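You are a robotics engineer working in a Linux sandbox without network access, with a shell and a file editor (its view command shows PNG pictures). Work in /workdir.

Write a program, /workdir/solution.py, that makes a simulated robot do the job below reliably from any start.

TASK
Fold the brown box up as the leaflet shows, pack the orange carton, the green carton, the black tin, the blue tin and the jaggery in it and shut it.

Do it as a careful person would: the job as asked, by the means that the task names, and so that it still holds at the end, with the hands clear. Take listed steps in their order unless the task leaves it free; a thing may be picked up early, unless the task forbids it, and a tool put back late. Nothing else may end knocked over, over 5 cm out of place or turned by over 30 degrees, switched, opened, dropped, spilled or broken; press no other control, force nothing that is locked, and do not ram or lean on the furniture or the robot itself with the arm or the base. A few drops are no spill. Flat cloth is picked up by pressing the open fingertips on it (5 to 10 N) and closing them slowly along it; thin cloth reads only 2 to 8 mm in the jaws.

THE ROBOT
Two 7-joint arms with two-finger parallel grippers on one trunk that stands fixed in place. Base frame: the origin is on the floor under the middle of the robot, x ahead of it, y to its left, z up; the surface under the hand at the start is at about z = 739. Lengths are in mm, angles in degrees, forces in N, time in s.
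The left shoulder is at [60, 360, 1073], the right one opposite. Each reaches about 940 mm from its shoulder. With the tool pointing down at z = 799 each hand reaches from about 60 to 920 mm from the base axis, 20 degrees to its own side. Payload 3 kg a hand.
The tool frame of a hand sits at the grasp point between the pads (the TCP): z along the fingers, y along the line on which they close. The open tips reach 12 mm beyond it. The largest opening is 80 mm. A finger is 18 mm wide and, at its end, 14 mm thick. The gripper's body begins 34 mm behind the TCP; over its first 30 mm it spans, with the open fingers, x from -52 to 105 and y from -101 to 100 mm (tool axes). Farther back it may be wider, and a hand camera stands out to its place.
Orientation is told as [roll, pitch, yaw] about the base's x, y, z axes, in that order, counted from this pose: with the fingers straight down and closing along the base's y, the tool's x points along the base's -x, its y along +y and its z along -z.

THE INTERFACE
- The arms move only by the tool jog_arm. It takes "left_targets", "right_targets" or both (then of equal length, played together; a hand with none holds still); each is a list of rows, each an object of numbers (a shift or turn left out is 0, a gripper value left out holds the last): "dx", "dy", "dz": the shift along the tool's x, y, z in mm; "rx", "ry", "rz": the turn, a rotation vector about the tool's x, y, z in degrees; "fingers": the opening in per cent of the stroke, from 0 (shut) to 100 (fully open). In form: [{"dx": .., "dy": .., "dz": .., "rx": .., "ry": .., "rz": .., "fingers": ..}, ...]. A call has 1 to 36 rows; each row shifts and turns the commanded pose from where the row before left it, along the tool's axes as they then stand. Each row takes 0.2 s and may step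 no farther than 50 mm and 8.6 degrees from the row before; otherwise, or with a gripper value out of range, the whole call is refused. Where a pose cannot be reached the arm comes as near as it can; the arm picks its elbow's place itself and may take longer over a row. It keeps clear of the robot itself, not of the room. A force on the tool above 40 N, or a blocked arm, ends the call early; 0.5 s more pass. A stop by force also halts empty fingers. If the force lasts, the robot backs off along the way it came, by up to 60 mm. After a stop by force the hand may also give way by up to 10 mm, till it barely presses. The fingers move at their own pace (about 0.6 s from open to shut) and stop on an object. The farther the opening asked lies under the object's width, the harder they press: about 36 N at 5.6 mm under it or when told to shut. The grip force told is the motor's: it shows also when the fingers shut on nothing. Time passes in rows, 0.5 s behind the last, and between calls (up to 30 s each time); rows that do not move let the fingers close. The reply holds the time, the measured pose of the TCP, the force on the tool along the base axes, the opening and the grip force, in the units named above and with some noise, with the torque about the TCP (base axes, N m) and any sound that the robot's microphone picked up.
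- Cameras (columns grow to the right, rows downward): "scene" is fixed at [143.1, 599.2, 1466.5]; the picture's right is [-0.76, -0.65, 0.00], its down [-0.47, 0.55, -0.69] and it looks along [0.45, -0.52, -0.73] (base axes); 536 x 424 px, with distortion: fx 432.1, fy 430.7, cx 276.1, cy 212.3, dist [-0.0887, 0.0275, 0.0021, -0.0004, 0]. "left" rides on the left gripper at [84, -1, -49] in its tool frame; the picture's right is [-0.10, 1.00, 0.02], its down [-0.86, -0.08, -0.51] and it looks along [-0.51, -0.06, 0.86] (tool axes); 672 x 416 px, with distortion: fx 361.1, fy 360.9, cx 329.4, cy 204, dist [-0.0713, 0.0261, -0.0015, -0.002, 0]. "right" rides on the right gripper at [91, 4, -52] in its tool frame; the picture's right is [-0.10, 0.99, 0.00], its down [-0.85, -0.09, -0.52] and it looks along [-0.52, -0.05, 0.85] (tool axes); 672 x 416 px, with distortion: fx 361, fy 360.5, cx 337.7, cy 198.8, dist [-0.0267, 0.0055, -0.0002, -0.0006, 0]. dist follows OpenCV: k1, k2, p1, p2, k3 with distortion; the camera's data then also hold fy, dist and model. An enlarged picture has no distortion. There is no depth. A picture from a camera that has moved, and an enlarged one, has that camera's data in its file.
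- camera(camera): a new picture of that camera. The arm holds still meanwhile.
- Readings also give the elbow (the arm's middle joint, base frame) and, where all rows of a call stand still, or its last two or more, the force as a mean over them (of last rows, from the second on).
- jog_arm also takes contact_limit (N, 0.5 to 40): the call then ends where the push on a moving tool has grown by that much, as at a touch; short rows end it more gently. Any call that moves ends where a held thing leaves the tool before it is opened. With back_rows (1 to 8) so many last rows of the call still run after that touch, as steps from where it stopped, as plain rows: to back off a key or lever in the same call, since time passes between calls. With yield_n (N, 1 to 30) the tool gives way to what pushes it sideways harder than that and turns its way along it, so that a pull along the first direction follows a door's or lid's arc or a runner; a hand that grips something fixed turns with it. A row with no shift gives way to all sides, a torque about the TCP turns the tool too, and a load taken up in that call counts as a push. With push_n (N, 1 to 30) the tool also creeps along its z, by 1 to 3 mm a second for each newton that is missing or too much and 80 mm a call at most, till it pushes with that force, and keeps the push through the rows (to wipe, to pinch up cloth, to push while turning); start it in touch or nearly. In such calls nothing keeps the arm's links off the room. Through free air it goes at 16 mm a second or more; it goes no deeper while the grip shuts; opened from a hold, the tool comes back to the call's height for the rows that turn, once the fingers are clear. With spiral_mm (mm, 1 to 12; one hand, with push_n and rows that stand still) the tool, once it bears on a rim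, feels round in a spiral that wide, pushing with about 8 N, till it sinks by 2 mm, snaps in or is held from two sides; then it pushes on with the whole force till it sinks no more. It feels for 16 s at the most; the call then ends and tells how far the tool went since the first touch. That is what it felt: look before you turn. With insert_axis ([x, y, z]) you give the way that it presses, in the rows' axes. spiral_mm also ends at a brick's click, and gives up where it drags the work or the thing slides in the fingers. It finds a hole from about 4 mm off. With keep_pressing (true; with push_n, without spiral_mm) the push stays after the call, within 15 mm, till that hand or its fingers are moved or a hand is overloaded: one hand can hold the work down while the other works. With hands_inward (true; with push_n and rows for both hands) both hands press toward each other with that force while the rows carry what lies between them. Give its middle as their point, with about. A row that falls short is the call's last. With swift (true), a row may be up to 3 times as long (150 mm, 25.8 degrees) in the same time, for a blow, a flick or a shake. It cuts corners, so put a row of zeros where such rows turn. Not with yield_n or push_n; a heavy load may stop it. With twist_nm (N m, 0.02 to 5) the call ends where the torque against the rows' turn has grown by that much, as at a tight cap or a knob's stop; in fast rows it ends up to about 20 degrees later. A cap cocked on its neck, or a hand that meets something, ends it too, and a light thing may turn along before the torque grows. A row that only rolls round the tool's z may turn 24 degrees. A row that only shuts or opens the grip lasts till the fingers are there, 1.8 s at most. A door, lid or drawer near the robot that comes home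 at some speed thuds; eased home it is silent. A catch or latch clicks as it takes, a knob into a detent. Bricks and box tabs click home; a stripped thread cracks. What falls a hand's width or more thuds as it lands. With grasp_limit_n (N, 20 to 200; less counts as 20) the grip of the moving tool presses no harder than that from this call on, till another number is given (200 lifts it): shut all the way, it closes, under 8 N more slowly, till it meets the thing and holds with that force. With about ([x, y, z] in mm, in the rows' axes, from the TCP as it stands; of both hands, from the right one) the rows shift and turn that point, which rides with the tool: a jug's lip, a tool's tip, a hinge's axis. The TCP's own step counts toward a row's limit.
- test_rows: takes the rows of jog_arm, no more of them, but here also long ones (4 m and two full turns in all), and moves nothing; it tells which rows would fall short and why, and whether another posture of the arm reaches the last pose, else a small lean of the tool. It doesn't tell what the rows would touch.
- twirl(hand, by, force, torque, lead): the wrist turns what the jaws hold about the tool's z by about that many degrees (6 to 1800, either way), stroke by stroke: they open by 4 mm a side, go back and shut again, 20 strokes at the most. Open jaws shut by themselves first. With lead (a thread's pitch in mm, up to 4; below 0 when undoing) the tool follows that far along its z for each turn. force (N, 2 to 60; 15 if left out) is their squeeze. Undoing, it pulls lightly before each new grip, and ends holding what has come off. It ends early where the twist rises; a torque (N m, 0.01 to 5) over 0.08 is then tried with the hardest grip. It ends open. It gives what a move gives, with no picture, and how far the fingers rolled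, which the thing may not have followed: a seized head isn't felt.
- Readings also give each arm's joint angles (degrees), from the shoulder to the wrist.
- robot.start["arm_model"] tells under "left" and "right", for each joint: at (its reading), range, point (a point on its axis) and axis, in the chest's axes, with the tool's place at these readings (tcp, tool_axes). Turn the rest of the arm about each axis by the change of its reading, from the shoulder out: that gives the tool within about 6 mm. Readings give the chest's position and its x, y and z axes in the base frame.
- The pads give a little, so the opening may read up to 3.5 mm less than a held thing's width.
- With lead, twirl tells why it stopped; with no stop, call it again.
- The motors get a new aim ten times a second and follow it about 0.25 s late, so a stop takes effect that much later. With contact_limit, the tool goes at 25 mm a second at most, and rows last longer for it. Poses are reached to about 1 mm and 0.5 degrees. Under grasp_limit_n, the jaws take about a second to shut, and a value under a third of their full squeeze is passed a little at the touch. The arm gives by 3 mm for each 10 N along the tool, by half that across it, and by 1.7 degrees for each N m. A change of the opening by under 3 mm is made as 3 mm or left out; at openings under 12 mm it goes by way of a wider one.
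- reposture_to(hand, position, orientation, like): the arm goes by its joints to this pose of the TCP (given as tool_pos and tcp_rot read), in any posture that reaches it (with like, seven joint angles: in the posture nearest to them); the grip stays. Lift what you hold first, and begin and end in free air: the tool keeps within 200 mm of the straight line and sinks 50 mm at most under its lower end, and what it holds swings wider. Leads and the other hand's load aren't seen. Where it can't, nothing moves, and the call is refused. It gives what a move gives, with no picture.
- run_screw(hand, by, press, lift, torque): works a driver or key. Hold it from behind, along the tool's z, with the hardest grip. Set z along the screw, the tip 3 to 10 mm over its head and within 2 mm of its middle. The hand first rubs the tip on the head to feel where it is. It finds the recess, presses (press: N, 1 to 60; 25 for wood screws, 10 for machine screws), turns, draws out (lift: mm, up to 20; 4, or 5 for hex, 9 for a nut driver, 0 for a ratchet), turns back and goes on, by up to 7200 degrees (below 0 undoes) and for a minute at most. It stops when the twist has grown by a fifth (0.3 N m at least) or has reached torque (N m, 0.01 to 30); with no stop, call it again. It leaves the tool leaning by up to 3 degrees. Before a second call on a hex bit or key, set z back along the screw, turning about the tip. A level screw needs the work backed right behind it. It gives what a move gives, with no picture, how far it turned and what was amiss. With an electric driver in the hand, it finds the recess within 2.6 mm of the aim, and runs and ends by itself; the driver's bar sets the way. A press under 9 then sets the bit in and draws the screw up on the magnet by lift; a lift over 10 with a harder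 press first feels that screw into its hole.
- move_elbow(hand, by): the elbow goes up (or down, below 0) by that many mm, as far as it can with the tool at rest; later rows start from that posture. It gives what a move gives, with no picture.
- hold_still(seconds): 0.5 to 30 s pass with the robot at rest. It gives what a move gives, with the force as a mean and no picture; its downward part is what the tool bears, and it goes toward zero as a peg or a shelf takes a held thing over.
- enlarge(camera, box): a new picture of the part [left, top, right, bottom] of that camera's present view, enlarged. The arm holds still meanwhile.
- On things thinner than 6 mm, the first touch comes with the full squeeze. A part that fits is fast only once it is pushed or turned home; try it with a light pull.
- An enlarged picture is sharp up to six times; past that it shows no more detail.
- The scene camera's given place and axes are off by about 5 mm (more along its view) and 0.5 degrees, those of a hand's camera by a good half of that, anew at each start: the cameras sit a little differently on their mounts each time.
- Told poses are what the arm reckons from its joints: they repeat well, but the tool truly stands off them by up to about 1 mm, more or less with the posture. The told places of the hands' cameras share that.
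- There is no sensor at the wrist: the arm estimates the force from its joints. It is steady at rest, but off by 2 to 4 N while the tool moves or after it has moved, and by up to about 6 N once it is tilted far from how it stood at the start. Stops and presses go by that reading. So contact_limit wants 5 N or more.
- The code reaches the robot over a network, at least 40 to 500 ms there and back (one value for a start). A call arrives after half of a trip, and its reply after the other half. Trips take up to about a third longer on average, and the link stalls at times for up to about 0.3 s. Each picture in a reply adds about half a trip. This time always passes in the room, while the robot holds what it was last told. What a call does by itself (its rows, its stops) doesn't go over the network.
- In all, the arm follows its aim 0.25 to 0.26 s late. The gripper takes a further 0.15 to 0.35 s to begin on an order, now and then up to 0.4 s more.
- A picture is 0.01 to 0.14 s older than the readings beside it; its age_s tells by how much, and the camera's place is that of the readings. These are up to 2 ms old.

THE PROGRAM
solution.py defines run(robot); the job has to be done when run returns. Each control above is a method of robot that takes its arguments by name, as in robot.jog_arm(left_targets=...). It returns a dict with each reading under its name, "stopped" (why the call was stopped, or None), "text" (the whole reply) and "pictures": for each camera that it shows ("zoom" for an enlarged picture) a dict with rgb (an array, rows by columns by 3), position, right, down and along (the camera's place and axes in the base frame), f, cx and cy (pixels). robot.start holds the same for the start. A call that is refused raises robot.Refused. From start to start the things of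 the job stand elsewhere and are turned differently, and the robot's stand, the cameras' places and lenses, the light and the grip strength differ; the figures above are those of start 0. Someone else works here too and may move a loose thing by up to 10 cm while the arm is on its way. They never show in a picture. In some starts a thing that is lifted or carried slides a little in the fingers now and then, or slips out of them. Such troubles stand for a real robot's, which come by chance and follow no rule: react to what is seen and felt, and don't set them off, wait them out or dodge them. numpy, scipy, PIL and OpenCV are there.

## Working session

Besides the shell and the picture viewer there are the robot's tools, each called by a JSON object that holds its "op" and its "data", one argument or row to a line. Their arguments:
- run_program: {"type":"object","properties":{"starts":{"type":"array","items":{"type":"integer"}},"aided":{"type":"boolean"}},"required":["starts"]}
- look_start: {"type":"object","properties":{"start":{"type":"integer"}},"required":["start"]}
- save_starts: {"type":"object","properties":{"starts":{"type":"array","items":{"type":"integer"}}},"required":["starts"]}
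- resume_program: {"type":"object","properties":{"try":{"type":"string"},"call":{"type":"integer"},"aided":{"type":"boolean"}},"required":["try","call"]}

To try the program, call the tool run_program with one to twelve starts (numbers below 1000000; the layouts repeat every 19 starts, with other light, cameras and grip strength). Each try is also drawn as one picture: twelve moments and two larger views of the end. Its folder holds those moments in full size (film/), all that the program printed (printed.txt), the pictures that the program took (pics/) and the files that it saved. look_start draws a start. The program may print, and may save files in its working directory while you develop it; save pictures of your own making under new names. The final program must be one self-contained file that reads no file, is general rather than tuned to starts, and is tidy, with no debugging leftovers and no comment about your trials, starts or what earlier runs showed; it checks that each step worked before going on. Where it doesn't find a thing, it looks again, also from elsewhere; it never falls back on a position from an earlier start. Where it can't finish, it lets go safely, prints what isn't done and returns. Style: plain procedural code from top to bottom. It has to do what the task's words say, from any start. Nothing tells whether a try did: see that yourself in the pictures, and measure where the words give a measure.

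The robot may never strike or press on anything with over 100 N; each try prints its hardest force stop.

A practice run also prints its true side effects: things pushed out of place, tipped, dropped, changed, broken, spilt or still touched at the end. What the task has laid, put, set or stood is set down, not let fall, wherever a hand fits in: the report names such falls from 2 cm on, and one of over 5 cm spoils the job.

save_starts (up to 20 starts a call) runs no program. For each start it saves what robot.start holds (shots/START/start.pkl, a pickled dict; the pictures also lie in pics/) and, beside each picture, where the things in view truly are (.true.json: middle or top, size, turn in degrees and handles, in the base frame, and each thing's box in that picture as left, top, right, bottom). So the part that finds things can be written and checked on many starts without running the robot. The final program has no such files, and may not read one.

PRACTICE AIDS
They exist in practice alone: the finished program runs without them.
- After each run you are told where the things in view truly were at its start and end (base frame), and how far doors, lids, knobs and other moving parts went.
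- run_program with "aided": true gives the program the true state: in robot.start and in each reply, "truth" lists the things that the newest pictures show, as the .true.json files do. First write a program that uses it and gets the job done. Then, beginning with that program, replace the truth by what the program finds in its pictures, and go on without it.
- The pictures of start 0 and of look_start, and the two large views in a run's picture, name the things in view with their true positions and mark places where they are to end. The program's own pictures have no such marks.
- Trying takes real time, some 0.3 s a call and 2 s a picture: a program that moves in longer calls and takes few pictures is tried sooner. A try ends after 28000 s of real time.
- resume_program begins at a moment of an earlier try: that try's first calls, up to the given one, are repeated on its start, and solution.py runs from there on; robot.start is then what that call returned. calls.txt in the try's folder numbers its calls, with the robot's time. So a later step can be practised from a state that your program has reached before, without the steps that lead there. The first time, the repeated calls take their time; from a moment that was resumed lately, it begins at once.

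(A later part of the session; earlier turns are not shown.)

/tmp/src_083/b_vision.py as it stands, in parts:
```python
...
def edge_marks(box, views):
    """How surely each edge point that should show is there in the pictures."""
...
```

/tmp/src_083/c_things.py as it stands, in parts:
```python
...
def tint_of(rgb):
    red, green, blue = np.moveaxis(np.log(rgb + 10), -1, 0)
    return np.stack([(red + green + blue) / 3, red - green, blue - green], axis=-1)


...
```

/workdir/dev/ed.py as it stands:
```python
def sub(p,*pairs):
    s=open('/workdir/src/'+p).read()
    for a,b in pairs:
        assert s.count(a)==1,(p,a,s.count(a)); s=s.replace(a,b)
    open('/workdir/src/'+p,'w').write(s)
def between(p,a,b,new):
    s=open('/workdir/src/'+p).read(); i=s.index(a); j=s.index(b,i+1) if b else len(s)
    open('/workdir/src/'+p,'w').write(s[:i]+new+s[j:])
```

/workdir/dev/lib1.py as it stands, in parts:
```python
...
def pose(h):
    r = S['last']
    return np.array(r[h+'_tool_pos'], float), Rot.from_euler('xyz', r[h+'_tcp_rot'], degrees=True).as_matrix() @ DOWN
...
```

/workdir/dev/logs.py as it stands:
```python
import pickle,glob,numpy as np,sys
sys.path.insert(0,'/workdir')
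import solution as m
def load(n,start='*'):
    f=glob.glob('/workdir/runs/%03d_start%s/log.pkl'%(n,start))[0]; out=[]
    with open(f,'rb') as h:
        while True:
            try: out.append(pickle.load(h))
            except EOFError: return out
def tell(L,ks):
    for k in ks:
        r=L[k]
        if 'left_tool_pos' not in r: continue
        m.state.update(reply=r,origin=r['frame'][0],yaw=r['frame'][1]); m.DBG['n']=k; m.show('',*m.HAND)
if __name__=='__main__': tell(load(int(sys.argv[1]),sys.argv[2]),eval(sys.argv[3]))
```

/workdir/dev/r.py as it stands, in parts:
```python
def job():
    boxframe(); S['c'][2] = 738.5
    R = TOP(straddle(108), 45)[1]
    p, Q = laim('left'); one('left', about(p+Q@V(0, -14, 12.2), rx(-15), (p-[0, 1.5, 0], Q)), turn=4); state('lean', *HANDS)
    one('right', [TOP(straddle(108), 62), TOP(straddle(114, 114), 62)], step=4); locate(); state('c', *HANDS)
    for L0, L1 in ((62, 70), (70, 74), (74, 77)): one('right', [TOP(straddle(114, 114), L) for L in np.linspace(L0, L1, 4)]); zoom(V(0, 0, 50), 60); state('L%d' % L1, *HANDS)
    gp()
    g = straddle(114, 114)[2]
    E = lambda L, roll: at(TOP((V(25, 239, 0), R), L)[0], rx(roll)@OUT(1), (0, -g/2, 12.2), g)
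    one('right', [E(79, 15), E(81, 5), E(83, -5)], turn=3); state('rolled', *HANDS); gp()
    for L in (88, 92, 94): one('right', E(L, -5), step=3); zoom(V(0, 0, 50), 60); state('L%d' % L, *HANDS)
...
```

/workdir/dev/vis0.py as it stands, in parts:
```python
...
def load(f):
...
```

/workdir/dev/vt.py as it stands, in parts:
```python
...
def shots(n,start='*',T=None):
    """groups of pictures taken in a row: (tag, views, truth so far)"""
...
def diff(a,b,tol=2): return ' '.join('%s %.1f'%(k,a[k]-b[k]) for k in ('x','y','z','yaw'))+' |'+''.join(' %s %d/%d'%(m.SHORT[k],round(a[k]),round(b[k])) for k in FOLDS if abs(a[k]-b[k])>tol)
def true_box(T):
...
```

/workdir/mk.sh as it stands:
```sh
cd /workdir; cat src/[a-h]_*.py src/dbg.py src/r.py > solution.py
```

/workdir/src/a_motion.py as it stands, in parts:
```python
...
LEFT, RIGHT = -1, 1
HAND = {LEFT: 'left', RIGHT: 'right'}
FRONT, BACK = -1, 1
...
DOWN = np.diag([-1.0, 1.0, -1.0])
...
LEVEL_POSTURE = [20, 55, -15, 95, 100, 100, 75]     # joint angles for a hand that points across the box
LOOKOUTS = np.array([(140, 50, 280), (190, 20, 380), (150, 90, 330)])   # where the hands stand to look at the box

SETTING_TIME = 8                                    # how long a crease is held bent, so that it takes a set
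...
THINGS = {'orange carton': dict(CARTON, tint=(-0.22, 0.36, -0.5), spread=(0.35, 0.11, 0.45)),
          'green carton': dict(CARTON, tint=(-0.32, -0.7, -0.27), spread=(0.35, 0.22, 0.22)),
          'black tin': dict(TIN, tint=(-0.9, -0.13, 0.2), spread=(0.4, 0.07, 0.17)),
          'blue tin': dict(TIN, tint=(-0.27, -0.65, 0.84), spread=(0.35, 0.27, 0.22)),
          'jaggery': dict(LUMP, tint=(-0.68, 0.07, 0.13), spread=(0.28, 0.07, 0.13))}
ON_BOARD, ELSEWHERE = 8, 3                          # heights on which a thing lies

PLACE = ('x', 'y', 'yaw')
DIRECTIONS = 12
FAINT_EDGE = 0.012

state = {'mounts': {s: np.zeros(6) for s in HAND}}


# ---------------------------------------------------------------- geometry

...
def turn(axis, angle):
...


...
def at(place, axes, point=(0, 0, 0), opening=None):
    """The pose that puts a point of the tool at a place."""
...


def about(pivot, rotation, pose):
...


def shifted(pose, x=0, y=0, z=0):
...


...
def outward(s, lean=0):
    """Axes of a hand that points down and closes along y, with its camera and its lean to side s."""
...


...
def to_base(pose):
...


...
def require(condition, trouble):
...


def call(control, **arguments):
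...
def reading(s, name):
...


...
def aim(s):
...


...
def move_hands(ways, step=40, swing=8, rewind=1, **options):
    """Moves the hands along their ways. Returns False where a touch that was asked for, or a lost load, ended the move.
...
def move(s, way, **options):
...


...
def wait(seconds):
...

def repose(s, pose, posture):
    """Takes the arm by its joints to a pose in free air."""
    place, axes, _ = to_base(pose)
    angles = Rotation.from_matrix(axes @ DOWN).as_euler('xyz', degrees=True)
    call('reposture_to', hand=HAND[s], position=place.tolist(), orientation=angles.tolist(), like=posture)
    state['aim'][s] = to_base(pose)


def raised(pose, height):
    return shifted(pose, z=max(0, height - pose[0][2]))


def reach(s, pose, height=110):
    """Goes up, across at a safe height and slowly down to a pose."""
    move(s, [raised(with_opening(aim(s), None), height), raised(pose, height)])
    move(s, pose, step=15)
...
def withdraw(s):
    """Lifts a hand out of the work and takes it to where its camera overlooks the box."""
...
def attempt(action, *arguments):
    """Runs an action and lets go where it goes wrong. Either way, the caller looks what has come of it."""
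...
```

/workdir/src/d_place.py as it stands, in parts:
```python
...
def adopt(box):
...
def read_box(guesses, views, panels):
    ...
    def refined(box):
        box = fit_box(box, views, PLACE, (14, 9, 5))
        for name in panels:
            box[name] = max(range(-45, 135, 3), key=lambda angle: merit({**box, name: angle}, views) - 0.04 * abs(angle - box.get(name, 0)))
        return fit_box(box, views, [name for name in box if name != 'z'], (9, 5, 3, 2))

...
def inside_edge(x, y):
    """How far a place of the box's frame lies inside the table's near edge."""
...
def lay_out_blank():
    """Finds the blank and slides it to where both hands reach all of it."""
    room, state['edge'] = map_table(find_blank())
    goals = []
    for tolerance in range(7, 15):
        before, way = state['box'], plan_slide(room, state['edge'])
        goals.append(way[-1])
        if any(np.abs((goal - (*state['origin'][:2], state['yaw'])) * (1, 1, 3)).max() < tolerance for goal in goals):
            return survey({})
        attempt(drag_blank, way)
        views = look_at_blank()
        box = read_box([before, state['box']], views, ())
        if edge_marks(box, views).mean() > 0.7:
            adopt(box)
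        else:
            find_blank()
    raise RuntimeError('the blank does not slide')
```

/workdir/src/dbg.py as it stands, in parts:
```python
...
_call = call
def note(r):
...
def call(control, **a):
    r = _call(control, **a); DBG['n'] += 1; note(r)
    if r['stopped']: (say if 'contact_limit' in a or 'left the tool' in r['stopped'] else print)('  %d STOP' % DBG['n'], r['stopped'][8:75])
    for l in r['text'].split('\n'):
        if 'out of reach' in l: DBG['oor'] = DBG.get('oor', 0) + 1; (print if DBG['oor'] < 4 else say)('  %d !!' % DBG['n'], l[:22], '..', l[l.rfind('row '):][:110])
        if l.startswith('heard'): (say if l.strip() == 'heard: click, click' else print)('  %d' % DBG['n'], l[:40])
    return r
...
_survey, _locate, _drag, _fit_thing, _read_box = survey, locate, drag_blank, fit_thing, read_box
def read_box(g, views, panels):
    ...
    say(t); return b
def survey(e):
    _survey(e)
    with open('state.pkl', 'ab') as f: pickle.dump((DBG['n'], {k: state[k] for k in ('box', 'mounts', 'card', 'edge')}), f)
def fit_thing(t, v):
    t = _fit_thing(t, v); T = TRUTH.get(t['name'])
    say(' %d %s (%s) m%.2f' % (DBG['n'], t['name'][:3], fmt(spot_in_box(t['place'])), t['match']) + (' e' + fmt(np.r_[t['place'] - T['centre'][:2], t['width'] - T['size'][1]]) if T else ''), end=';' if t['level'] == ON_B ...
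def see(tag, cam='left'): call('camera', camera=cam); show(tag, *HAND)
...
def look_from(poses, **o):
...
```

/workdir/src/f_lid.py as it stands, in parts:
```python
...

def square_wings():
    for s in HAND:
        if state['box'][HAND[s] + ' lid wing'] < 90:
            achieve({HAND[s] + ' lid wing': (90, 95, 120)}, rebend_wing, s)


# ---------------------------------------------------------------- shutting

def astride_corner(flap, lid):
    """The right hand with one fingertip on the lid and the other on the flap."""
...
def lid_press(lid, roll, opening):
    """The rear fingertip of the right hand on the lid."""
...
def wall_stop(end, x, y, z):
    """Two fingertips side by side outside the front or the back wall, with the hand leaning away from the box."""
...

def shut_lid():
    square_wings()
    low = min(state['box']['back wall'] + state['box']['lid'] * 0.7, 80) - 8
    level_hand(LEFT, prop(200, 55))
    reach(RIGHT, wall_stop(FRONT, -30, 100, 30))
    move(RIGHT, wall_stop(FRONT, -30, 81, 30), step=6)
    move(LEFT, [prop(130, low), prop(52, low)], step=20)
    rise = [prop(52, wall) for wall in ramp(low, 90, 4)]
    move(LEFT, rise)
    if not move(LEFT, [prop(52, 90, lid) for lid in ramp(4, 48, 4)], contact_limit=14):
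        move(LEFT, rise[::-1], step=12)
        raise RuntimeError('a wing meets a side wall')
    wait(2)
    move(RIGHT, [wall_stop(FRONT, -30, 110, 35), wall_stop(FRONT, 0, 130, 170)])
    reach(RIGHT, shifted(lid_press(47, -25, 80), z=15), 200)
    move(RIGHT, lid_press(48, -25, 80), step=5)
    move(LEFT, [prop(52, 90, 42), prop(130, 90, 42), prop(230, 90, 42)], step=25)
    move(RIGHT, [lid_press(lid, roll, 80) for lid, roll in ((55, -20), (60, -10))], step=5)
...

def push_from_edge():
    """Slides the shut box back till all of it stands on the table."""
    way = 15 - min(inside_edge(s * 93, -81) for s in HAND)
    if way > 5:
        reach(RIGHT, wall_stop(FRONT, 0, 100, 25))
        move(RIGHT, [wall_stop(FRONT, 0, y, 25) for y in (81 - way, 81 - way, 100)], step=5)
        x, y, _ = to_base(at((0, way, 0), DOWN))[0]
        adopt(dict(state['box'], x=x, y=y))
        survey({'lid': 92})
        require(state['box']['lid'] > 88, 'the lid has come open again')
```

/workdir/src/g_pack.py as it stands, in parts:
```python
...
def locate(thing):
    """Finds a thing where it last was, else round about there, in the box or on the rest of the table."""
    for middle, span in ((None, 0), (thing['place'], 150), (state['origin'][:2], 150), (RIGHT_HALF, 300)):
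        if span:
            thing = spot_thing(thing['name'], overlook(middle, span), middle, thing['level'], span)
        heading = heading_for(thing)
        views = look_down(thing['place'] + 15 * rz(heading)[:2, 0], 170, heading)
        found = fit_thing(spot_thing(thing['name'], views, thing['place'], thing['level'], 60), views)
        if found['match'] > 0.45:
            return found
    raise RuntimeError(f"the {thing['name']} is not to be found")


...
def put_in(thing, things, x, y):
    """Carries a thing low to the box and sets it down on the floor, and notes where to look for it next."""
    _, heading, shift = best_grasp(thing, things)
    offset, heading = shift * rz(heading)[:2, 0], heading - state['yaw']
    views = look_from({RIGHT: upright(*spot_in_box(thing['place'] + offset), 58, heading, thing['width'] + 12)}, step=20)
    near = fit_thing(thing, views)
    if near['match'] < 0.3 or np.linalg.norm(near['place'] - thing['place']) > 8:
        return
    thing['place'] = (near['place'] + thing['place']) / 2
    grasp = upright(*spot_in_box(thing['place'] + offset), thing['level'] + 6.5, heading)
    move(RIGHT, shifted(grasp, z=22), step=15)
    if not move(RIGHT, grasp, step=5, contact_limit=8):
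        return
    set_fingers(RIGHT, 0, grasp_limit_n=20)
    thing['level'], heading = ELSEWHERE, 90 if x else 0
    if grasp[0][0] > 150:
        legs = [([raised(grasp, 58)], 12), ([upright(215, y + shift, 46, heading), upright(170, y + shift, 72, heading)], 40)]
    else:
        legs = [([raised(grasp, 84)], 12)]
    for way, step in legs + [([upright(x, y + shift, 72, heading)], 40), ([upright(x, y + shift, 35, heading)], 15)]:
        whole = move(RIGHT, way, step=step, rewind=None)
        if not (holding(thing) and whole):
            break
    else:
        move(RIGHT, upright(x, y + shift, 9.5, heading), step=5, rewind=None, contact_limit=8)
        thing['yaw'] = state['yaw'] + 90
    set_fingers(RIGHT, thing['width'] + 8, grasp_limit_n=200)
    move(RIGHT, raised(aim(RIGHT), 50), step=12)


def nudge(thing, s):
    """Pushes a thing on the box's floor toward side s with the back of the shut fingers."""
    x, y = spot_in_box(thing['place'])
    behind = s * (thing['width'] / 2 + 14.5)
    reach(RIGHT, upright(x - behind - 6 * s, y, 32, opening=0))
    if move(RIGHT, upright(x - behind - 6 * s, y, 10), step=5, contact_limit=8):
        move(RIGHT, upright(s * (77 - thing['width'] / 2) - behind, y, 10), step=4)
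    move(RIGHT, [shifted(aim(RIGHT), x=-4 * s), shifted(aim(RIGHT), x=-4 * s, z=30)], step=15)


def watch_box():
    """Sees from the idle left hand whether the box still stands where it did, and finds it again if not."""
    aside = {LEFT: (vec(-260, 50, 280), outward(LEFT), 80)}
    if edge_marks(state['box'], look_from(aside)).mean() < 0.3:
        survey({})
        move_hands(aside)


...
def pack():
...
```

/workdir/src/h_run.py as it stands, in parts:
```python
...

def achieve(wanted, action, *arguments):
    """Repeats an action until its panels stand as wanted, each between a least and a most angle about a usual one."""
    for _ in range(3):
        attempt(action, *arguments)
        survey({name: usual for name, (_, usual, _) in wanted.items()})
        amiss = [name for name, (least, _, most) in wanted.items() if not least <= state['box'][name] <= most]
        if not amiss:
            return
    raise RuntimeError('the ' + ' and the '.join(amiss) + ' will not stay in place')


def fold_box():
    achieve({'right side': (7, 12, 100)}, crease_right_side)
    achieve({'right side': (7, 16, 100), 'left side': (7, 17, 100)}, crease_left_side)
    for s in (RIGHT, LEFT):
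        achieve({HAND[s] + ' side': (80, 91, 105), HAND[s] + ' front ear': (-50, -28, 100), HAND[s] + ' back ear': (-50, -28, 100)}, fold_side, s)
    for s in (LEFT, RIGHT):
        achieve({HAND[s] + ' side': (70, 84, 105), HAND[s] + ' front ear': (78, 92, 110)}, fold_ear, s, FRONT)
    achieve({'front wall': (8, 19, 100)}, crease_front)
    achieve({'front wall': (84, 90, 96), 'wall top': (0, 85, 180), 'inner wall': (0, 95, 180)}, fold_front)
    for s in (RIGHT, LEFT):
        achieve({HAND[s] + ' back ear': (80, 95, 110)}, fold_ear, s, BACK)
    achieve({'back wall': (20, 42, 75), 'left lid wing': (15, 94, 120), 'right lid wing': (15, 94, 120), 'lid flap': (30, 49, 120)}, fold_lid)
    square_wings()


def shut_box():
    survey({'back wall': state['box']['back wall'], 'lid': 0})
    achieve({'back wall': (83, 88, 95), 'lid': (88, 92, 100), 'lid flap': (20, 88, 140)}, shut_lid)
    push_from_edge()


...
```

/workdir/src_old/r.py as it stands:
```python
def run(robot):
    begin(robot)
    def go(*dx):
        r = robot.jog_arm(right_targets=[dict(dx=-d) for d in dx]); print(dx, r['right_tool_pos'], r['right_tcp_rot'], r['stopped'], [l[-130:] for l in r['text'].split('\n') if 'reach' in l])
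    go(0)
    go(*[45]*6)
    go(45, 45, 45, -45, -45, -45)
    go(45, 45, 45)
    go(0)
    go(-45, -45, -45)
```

View /tmp/m.png

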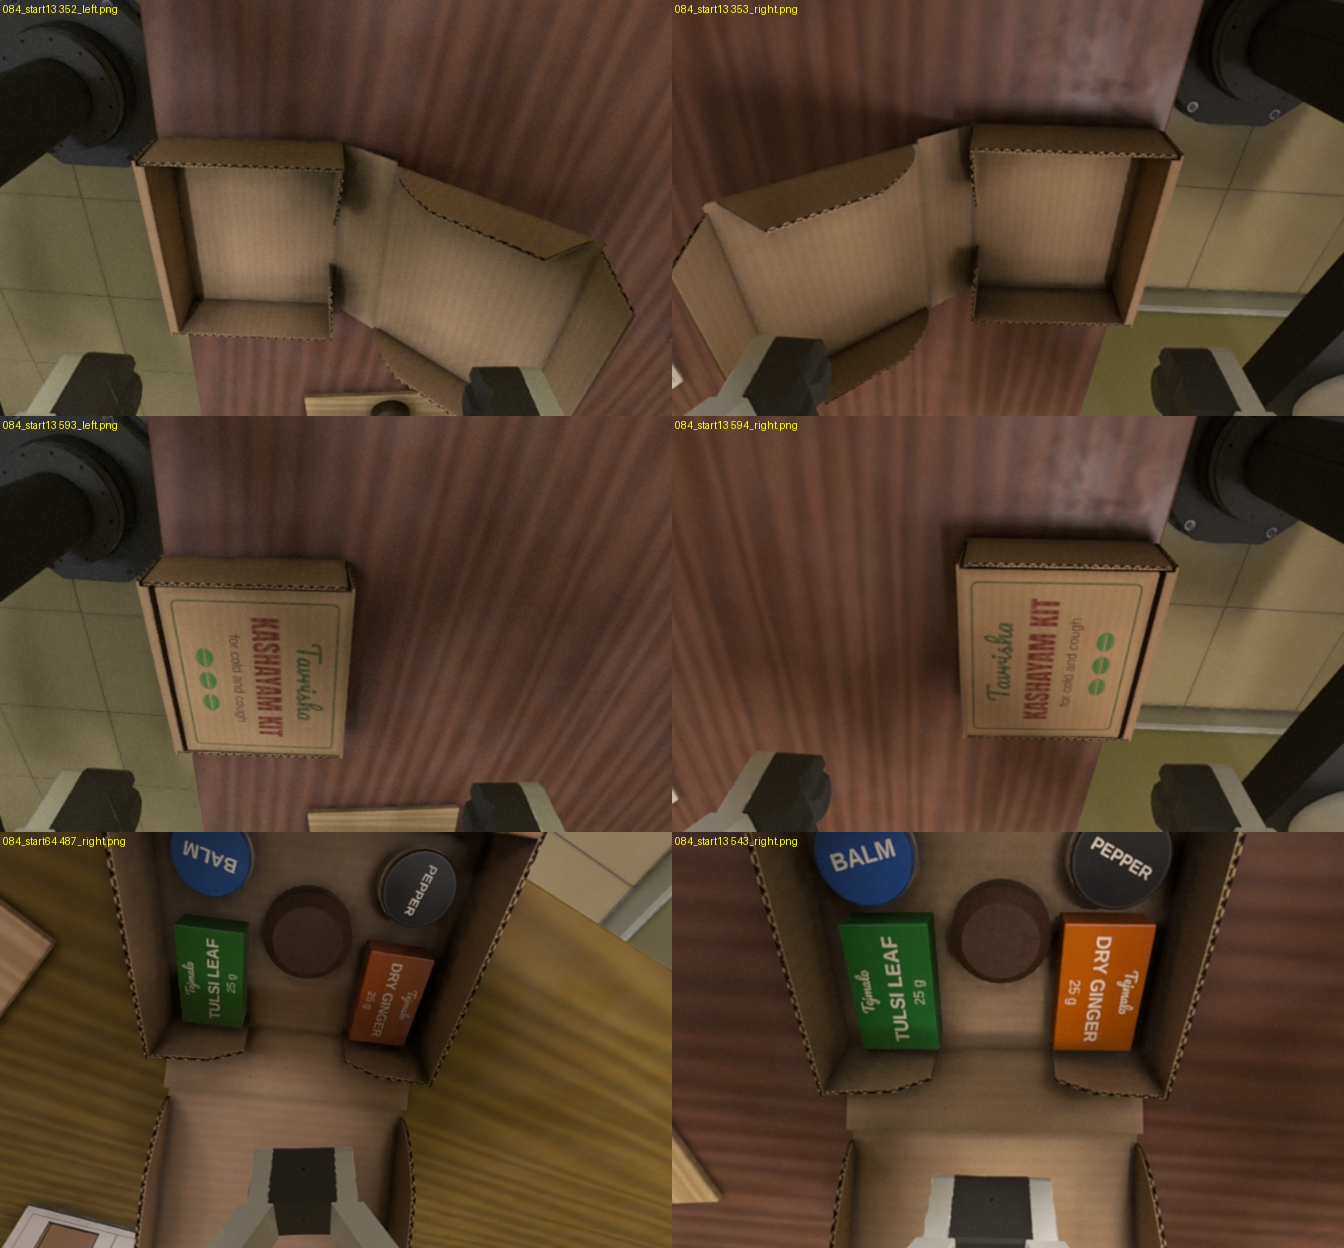

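```bash
cd /workdir && cat dev/vis0.py | head -20 && python - <<'E'
import sys; sys.path.insert(0,'/workdir/dev')
from vt import *
import pickle
def states(n,st):
    out=[]
    with open('/workdir/runs/%03d_start%d/state.pkl'%(n,st),'rb') as f:
        while True:
            try: out.append(pickle.load(f))
            except EOFError: return out
np.set_printoptions(precision=2)
for st,f,pts in ((64,'487',dict(jag=(305,100),bla=(420,80),blu=(215,50),ora=(400,200),gre=(195,110),floor=(300,180))),(13,'543',dict(jag=(330,105),bla=(440,55),blu=(190,55),ora=(450,210),gre=(185,95),floor=(325,190)))):
    card=states(84,st)[-1][1]['card']; im=cv2.imread('runs/084_start%d/pics/%s_right.png'%(st,f))[...,::-1].astype(float)
    print(st,card,{k:(m.tint_of(im[y-3:y+3,x-3:x+3].mean((0,1)))-card) for k,(x,y) in pts.items()})
E
```

```text
import numpy as np, cv2, json
def load(f):
    d = json.load(open(f[:-4]+'.json')); d['rgb'] = cv2.imread(f)[:,:,::-1].copy(); return d
def project(pic, P):
    d = np.asarray(P, float) - pic['position']
    z = d @ np.array(pic['along']); x = d @ np.array(pic['right'])/z; y = d @ np.array(pic['down'])/z
    k1,k2,p1,p2,k3 = pic.get('dist', [0]*5)
    r2 = x*x+y*y; k = 1+k1*r2+k2*r2*r2+k3*r2**3
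    u = x*k+2*p1*x*y+p2*(r2+2*x*x); v = y*k+p1*(r2+2*y*y)+2*p2*x*y
    return np.stack([pic['f']*u+pic['cx'], pic.get('fy', pic['f'])*v+pic['cy']], -1)
64 [ 4.86  0.23 -0.28] {'jag': array([-1.01,  0.04,  0.14]), 'bla': array([-1.07, -0.17,  0.24]), 'blu': array([-0.8 , -0.67,  0.73]), 'ora': array([-1.15,  0.3 , -0.18]), 'gre': array([-1.09, -0.84, -0.54]), 'floor': array([-0.79,  0.05, -0.08])}
13 [ 4.6   0.24 -0.34] {'jag': array([-0.5 ,  0.06,  0.15]), 'bla': array([-0.85, -0.16,  0.3 ]), 'blu': array([-0.53, -0.7 ,  0.86]), 'ora': array([-0.75,  0.47, -1.24]), 'gre': array([-0.77, -0.89, -0.35]), 'floor': array([ 0.12, -0.01,  0.06])}
```

```bash
cd /workdir/dev && python - <<'E'
from ed import *
between('a_motion.py','def repose(','def raised(','''def repose(s, pose, posture):
    """Takes the arm by its joints to a pose in free air. Where it finds no way, it tries from higher up and partly turned."""
    place, axes, _ = to_base(pose)
    angles = Rotation.from_matrix(axes @ DOWN).as_euler('xyz', degrees=True)
    for _ in range(4):
        with contextlib.suppress(RuntimeError):
            call('reposture_to', hand=HAND[s], position=place.tolist(), orientation=angles.tolist(), like=posture)
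            state['aim'][s] = to_base(pose)
            return
        spin = Rotation.from_matrix(pose[1] @ aim(s)[1].T).as_rotvec(degrees=True)
        move(s, shifted(about(aim(s)[0], turn(spin, 0.4), aim(s)), z=25))
    raise RuntimeError('the arm finds no way into its posture')


''')
sub('a_motion.py',("(150, 90, 330)","(220, 100, 310)"),
("PLACE = ('x', 'y', 'yaw')\n","""PLACE = ('x', 'y', 'yaw')
# How the panels stand that the front's tabs lock.
LOCKED = {'front wall': 90, 'wall top': 83, 'inner wall': 96, 'left front ear': 90, 'right front ear': 90}
SHUT = {'back wall': (83, 88, 95), 'lid': (88, 92, 100), 'lid flap': (20, 88, 140)}
"""),
("state = {'mounts': {s: np.zeros(6) for s in HAND}}","state = {'mounts': {s: np.zeros(6) for s in HAND}, 'settled': ['z']}"))
sub('d_place.py',("if name != 'z']","if name not in state['settled']]"))
between('d_place.py','def survey(','# ------------','''def survey(wanted):
    """Takes the hands clear and sees how the box lies, in doubt from several places.

    Returns the panels that do not stand as wanted, each between a least and a most angle about a usual one.
    """
    for s in (RIGHT, LEFT):
        withdraw(s)
    views, expected = [], {name: usual for name, (_, usual, _) in wanted.items()}
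    for lookout in LOOKOUTS:
        views += look_from({s: (lookout * (s, 1, 1), outward(s), 80) for s in HAND})
        box = read_box([dict(state['box'], **expected), state['box']], views, wanted)
        amiss = [name for name, (least, _, most) in wanted.items() if not least <= box[name] <= most]
        clear = edge_marks(box, views).mean() > 0.62
        if clear and not amiss:
            break
    require(clear, 'the box is not to be made out')
    adopt(box)
    return amiss


''')
sub('d_place.py',("            return survey({})\n","            survey({})\n            return\n"))
between('h_run.py','def achieve','        if not amiss','''def achieve(wanted, action, *arguments):
    """Repeats an action until its panels stand as wanted."""
    for _ in range(3):
        attempt(action, *arguments)
        amiss = survey(wanted)
''')
sub('h_run.py',("fold_front)\n","fold_front)\n    state['box'].update(LOCKED)\n    state['settled'] += LOCKED\n"),
("survey({'back wall': state['box']['back wall'], 'lid': 0})","survey({'back wall': (20, 42, 75), 'lid': (-20, 0, 20)})"),
("achieve({'back wall': (83, 88, 95), 'lid': (88, 92, 100), 'lid flap': (20, 88, 140)}, shut_lid)","achieve(SHUT, shut_lid)"))
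between('f_lid.py','def square_wings','# -------','''def square_wings():
    for s in HAND:
        wing = HAND[s] + ' lid wing'
        square = {wing: (90, 95, 120)}
        if state['box'][wing] < 90 and survey(square):
            achieve(square, rebend_wing, s)


''')
sub('f_lid.py',("def shut_lid():\n",'def tuck_lid():\n    """Swings the lid over, bends its flap in between the fingers and presses it home behind the front wall."""\n'),
("def push_from_edge","""def shut_lid():
    if state['box']['back wall'] + state['box']['lid'] < 168:
        tuck_lid()
    else:
        reach(RIGHT, lid_press(72, -3, 30), 150)
        move(RIGHT, lid_press(89.5, -3, 30), step=3, contact_limit=25)
        wait(SETTING_TIME)


def push_from_edge"""),
("        survey({'lid': 92})\n        require(state['box']['lid'] > 88, ","        require(not survey(SHUT), "))
sub('g_pack.py',("    thing['level'], heading = ELSEWHERE, 90 if x else 0\n","    thing.update(level=ELSEWHERE, spread=IN_SHADOW * THINGS[thing['name']]['spread'])\n    heading = 90 if x else 0\n"),
("if found['match'] > 0.45:","if found['match'] > (0.45 if span or np.linalg.norm(found['place'] - thing['place']) > 8 else 0.27):"),
(".mean() < 0.3:",".mean() < 0.55:"),
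("- behind, y, 10), step=4)\n","- behind, y, 10), step=4)\n        thing['place'] = to_base(shifted(aim(RIGHT), x=behind))[0][:2]\n"))
sub('a_motion.py',("ON_BOARD, ELSEWHERE =","IN_SHADOW = np.array([2, 1, 1])                     # how much wider the spreads are inside the box\nON_BOARD, ELSEWHERE ="))
sub('dbg.py',("    _survey(e)\n","    amiss = _survey(e)\n"),("'card', 'edge')}), f)\n","'card', 'edge')}), f)\n    if amiss: print('  %d amiss' % DBG['n'], {k: round(state['box'][k]) for k in amiss})\n    return amiss\n"),
("    r = _call(control, **a); DBG['n'] += 1; note(r)\n","    try: r = _call(control, **a)\n    except RuntimeError as e: print('  %d' % DBG['n'], str(e)[:60]); raise\n    DBG['n'] += 1; note(r)\n"))
E
cd .. && sh mk.sh && cat >> dev/vt.py <<'E'
def states(n,st):
    out=[]
    with open('/workdir/runs/%03d_start%d/state.pkl'%(n,st),'rb') as f:
        while True:
            try: out.append(pickle.load(f))
            except EOFError: return out
E
cat > dev/shut.py <<'E'
import sys; sys.path.insert(0,'/workdir/dev')
from vt import *
for n,st in ((84,13),(84,58),(84,59),(84,60),(82,9),(82,74),(82,67)):
    S=states(n,st); m.state['mounts']=S[-1][1]['mounts']; m.state['settled']=['z']+list(m.LOCKED)
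    G=[g for g in shots(n,st) if len(g[1])==2 and g[2].get('brown box lid',{}).get('now',0)>80]
    b0=dict([s['box'] for k,s in S if s['box'].get('lid',0)<20][-1],**m.LOCKED)
    for tag,V,T in G[:3]:
        b=m._read_box([dict(b0,**{k:v[1] for k,v in m.SHUT.items()}),b0],V,m.SHUT); print(st,'%.2f'%m.edge_marks(b,V).mean(),diff(b,true_box(T),2.5))
E
OMP_NUM_THREADS=1 python dev/shut.py; grep -n "survey\|LOOKOUT" dev/dry.py
```

```text
13 0.87 x 4.2 y 1.0 z 0.1 yaw -0.2 | BW 96/88 LID 85/93 FL 58/50 LS 94/91 RS 94/90
58 0.87 x 7.2 y 2.1 z -0.8 yaw -0.4 | BW 96/88 LID 85/93 FL 59/50 LS 94/91 RS 94/90
58 0.86 x 8.0 y 1.6 z -0.8 yaw -0.3 | BW 96/88 LID 85/93 FL 55/50 LS 94/91 RS 94/90
59 0.94 x -1.5 y -0.5 z -0.7 yaw 0.2 | LS 94/90 LBE 93/90 RS 94/90 RBE 96/89
59 0.94 x -1.4 y -1.2 z -0.7 yaw 0.6 | LS 94/90 LBE 94/90 RS 94/90 RBE 96/90
59 0.94 x -1.7 y -1.3 z -0.7 yaw -0.0 | LS 94/90 LBE 94/90 RS 94/90 RBE 95/89
60 0.90 x 7.3 y 0.4 z -0.4 yaw 0.1 | BW 96/88 LID 84/93 FL 60/50 LS 94/90 RS 94/90
60 0.87 x 7.2 y 0.5 z -0.4 yaw -0.0 | BW 96/88 LID 85/93 FL 55/50 LS 94/90 RS 94/90
60 0.89 x 6.5 y 0.7 z -0.4 yaw -0.2 | BW 95/88 LID 85/93 FL 55/50 LS 94/90 RS 94/90
9 0.92 x 1.2 y 0.1 z 0.0 yaw 0.5 | FL 53/49 LBE 97/90 RS 93/90 RBE 83/90
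9 0.86 x 6.7 y 1.5 z 0.0 yaw 0.6 | BW 96/88 LID 86/93 FL 60/49 RS 93/90
74 0.90 x -1.0 y 0.9 z -1.2 yaw -0.3 | FL 48/52 LS 95/90 LBE 93/90 LW 92/95 RS 94/90 RBE 95/90
74 0.90 x -0.0 y 0.9 z -1.2 yaw -0.2 | FL 48/52 LS 95/90 LBE 92/90 LW 92/95 RS 94/90 RBE 81/90
74 0.91 x -0.6 y 0.4 z -1.2 yaw -0.2 | FL 48/52 LS 95/90 LBE 93/90 RS 94/90 RBE 94/90
67 0.79 x 1.2 y 5.8 z -0.2 yaw 0.1 | BW 91/88 LID 88/93 FL 55/48 LS 95/91 LBE 100/90 RBE 94/89 RW 99/95
12:    def survey(e):
15:        m.move_hands({s: (m.LOOKOUTS[0] * (s, 1, 1), m.outward(s), 80) for s in m.HAND}); m.state['box'].update(e); mark(t+'w')
16:    m.mark=mark; m.require=lambda *a: None; m.survey=survey
18:        m.begin(f,edge=(m.vec(a[0]-75,a[1],0),m.vec(1,0,0))); m.true_frame(); m.move_hands({s: m.post(530,170-165*s,250,90*s) for s in m.HAND}); survey({}); exec(sys.argv[2] if len(sys.argv)>2 else 'fold_box(); shut_box()', vars(m))
```

```bash
cd /workdir/dev && python - <<'E'
from ed import *
sub('a_motion.py',("SHUT = {'back wall': (83, 88, 95), 'lid': (88, 92, 100), 'lid flap': (20, 88, 140)}\n",""))
between('f_lid.py','def shut_lid',None,'''def press_lid():
    reach(RIGHT, lid_press(72, -3, 30), 150)
    move(RIGHT, lid_press(89.5, -3, 30), step=3, contact_limit=25)
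    wait(SETTING_TIME)


def lid_gape():
    return 180 - state['box']['back wall'] - state['box']['lid']


def looks_shut():
    return not survey({'back wall': (80, 88, 100), 'lid': (78, 92, 102), 'lid flap': (20, 88, 140)}) and lid_gape() < 3


def push_from_edge():
    """Slides the shut box back till all of it stands on the table."""
    way = 22 - min(inside_edge(s * 93, -81) for s in HAND)
    if way > 5:
        reach(RIGHT, wall_stop(FRONT, 0, 105, 25))
        move(RIGHT, [wall_stop(FRONT, 0, y, 25) for y in (81 - way, 81 - way, 105)], step=5)
        x, y, _ = to_base(at((0, way, 0), DOWN))[0]
        adopt(dict(state['box'], x=x, y=y))
        require(looks_shut(), 'the lid has come open again')


''')
sub('h_run.py',("    achieve(SHUT, shut_lid)\n    push_from_edge()\n","""    for _ in range(3):
        attempt(tuck_lid if lid_gape() > 12 else press_lid)
        if looks_shut():
            push_from_edge()
            return
    raise RuntimeError('the lid will not stay shut')
"""))
s=open('dry.py').read()
s=s.replace("m.move_hands({s: (m.LOOKOUTS[0] * (s, 1, 1), m.outward(s), 80) for s in m.HAND}); m.state['box'].update(e);","m.move_hands({s: [(l * (s, 1, 1), m.outward(s), 80) for l in m.LOOKOUTS[:int(os.environ.get('NL',1))]] for s in m.HAND}); m.state['box'].update({k:v[1] for k,v in e.items()});")
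open('dry.py','w').write('import os\n'+s)
E
cd .. && sh mk.sh && NL=3 OMP_NUM_THREADS=1 python dev/dry.py ALL "survey({})" | cut -c1-200; python dev/res.py 84 61 295 <<'E'
survey({'back wall': (20, 42, 75), 'left lid wing': (15, 94, 120), 'right lid wing': (110, 94, 120), 'lid flap': (30, 49, 120)})
print(reading(LEFT,'joint angles'), reading(RIGHT,'joint angles'))
square_wings(); pack(); shut_box(); press_lid(); print(looks_shut(), lid_gape())
E
```

```text
(473, 160, -76) 
(448, 216, -76) 
(512, 202, -86) 
(499, 160, -77) 
(436, 189, -75) 
(444, 157, -75) 
(532, 174, -78) 
(529, 207, -85) 
(444, 189, -72) 
(448, 216, -73) 
```

{"op": "resume_program", "data": {
  "try": "084_start61",
  "call": 293,
  "aided": true
}}

```text
start 61: the program ran to its end; ended at 1029 s after 215 calls; force stops 0; side effects: none; picture: runs/085_start61/film.png
truly, at the start (base frame, mm): brown box middle [598.0, 171.0, 751.0], turned 26.0 degrees; orange carton middle [561.0, -263.0, 769.0], turned -28.0 degrees; brown box inside top [598.0, 173.0, 753.0], turned 26.0 degrees; green carton middle [633.0, -197.0, 769.0], turned -103.0 degrees; black tin middle [559.0, -141.0, 768.0], turned -98.0 degrees; blue tin middle [492.0, -206.0, 768.0], turned 117.0 degrees; jaggery middle [485.0, -113.0, 768.0], turned 13.0 degrees; brown box back wall middle [553.0, 265.0, 751.0], turned to -0.0 degrees (shut 90.0, open 0.0); brown box left side middle [493.0, 120.0, 751.0], turned to 0.0 degrees (shut 90.0, open 0.0); brown box right side middle [703.0, 222.0, 751.0], turned to 0.0 degrees (shut 90.0, open 0.0); brown box left back ear middle [448.0, 214.0, 751.0], turned to 0.0 degrees (shut 90.0, open 0.0); brown box right back ear middle [658.0, 315.0, 751.0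], turned to 0.0 degrees (shut 90.0, open 0.0); brown box front wall middle [644.0, 77.0, 751.0], turned to -0.0 degrees (shut 90.0, open 0.0); brown box lid middle [510.0, 354.0, 751.0], turned to 0.0 degrees (shut 90.0, open 0.0); remedy board middle [543.0, -174.0, 754.0], turned -145.0 degrees; brown box wall top middle [656.0, 52.0, 751.0], turned to -0.0 degrees (shut 90.0, open 0.0)
truly, at the end (base frame, mm): brown box right lid wing middle [493.0, 71.0, 782.0], turned to 93.3 degrees (shut 90.0, open 0.0); brown box left lid wing middle [436.0, 232.0, 782.0], turned to 94.3 degrees (shut 90.0, open 0.0); brown box right side middle [491.0, 64.0, 777.0], turned to 90.3 degrees (shut 90.0, open 0.0); brown box left side middle [431.0, 236.0, 777.0], turned to 91.1 degrees (shut 90.0, open 0.0); brown box lid middle [468.0, 153.0, 801.0], turned to 92.5 degrees (shut 90.0, open 0.0); brown box back wall middle [537.0, 177.0, 777.0], turned to 87.5 degrees (shut 90.0, open 0.0); brown box wall top middle [389.0, 125.0, 802.0], turned to 84.6 degrees (shut 90.0, open 0.0); brown box lid flap middle [397.0, 128.0, 781.0], turned to 87.1 degrees (shut 90.0, open 0.0); brown box inner wall middle [393.0, 126.0, 777.0], turned to 94.6 degrees (shut 90.0, open 0.0); brown box front wall middle [386.0, 124.0, 777.0], turned to 89.5 degrees (shut 90.0, open 0.0); remedy board middle [543.0, -174.0, 754.0], turned -145.0 degrees
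truly, parts that move: brown box back wall turns from 90 (shut) to 0 (open) degrees: -0 at the start, -2.3 to 90.6 on the way, 87.5 at the end; brown box left side turns from 90 (shut) to 0 (open) degrees: 0 at the start, 0 to 155.7 on the way, 91.1 at the end; brown box right side turns from 90 (shut) to 0 (open) degrees: 0 at the start, 0 to 153.9 on the way, 90.3 at the end; brown box left back ear turns from 90 (shut) to 0 (open) degrees: 0 at the start, -61.8 to 159.1 on the way, 89.5 at the end; brown box right back ear turns from 90 (shut) to 0 (open) degrees: 0 at the start, -56 to 158 on the way, 89.5 at the end; brown box front wall turns from 90 (shut) to 0 (open) degrees: -0 at the start, -0 to 90.7 on the way, 89.5 at the end; brown box lid turns from 90 (shut) to 0 (open) degrees: 0 at the start, -0.2 to 92.5 on the way, 92.5 at the end; brown box wall top turns from 90 (shut) to 0 (open) degrees: -0 at the start, -0 to 98.4 on the way, 84.6 at the end
  13 amiss {'right lid wing': 94}
[-118.1   39.7  119.4  137.6  -36.5   69.1  -48.5] [ -8.8  31.5  50.7  88.7 -25.   71.5 -63.4]
True -0.6386935206307669
```

```bash
cd /workdir && : > src/r.py && sh mk.sh && python -c "import solution"
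```

```text
(no output)
```

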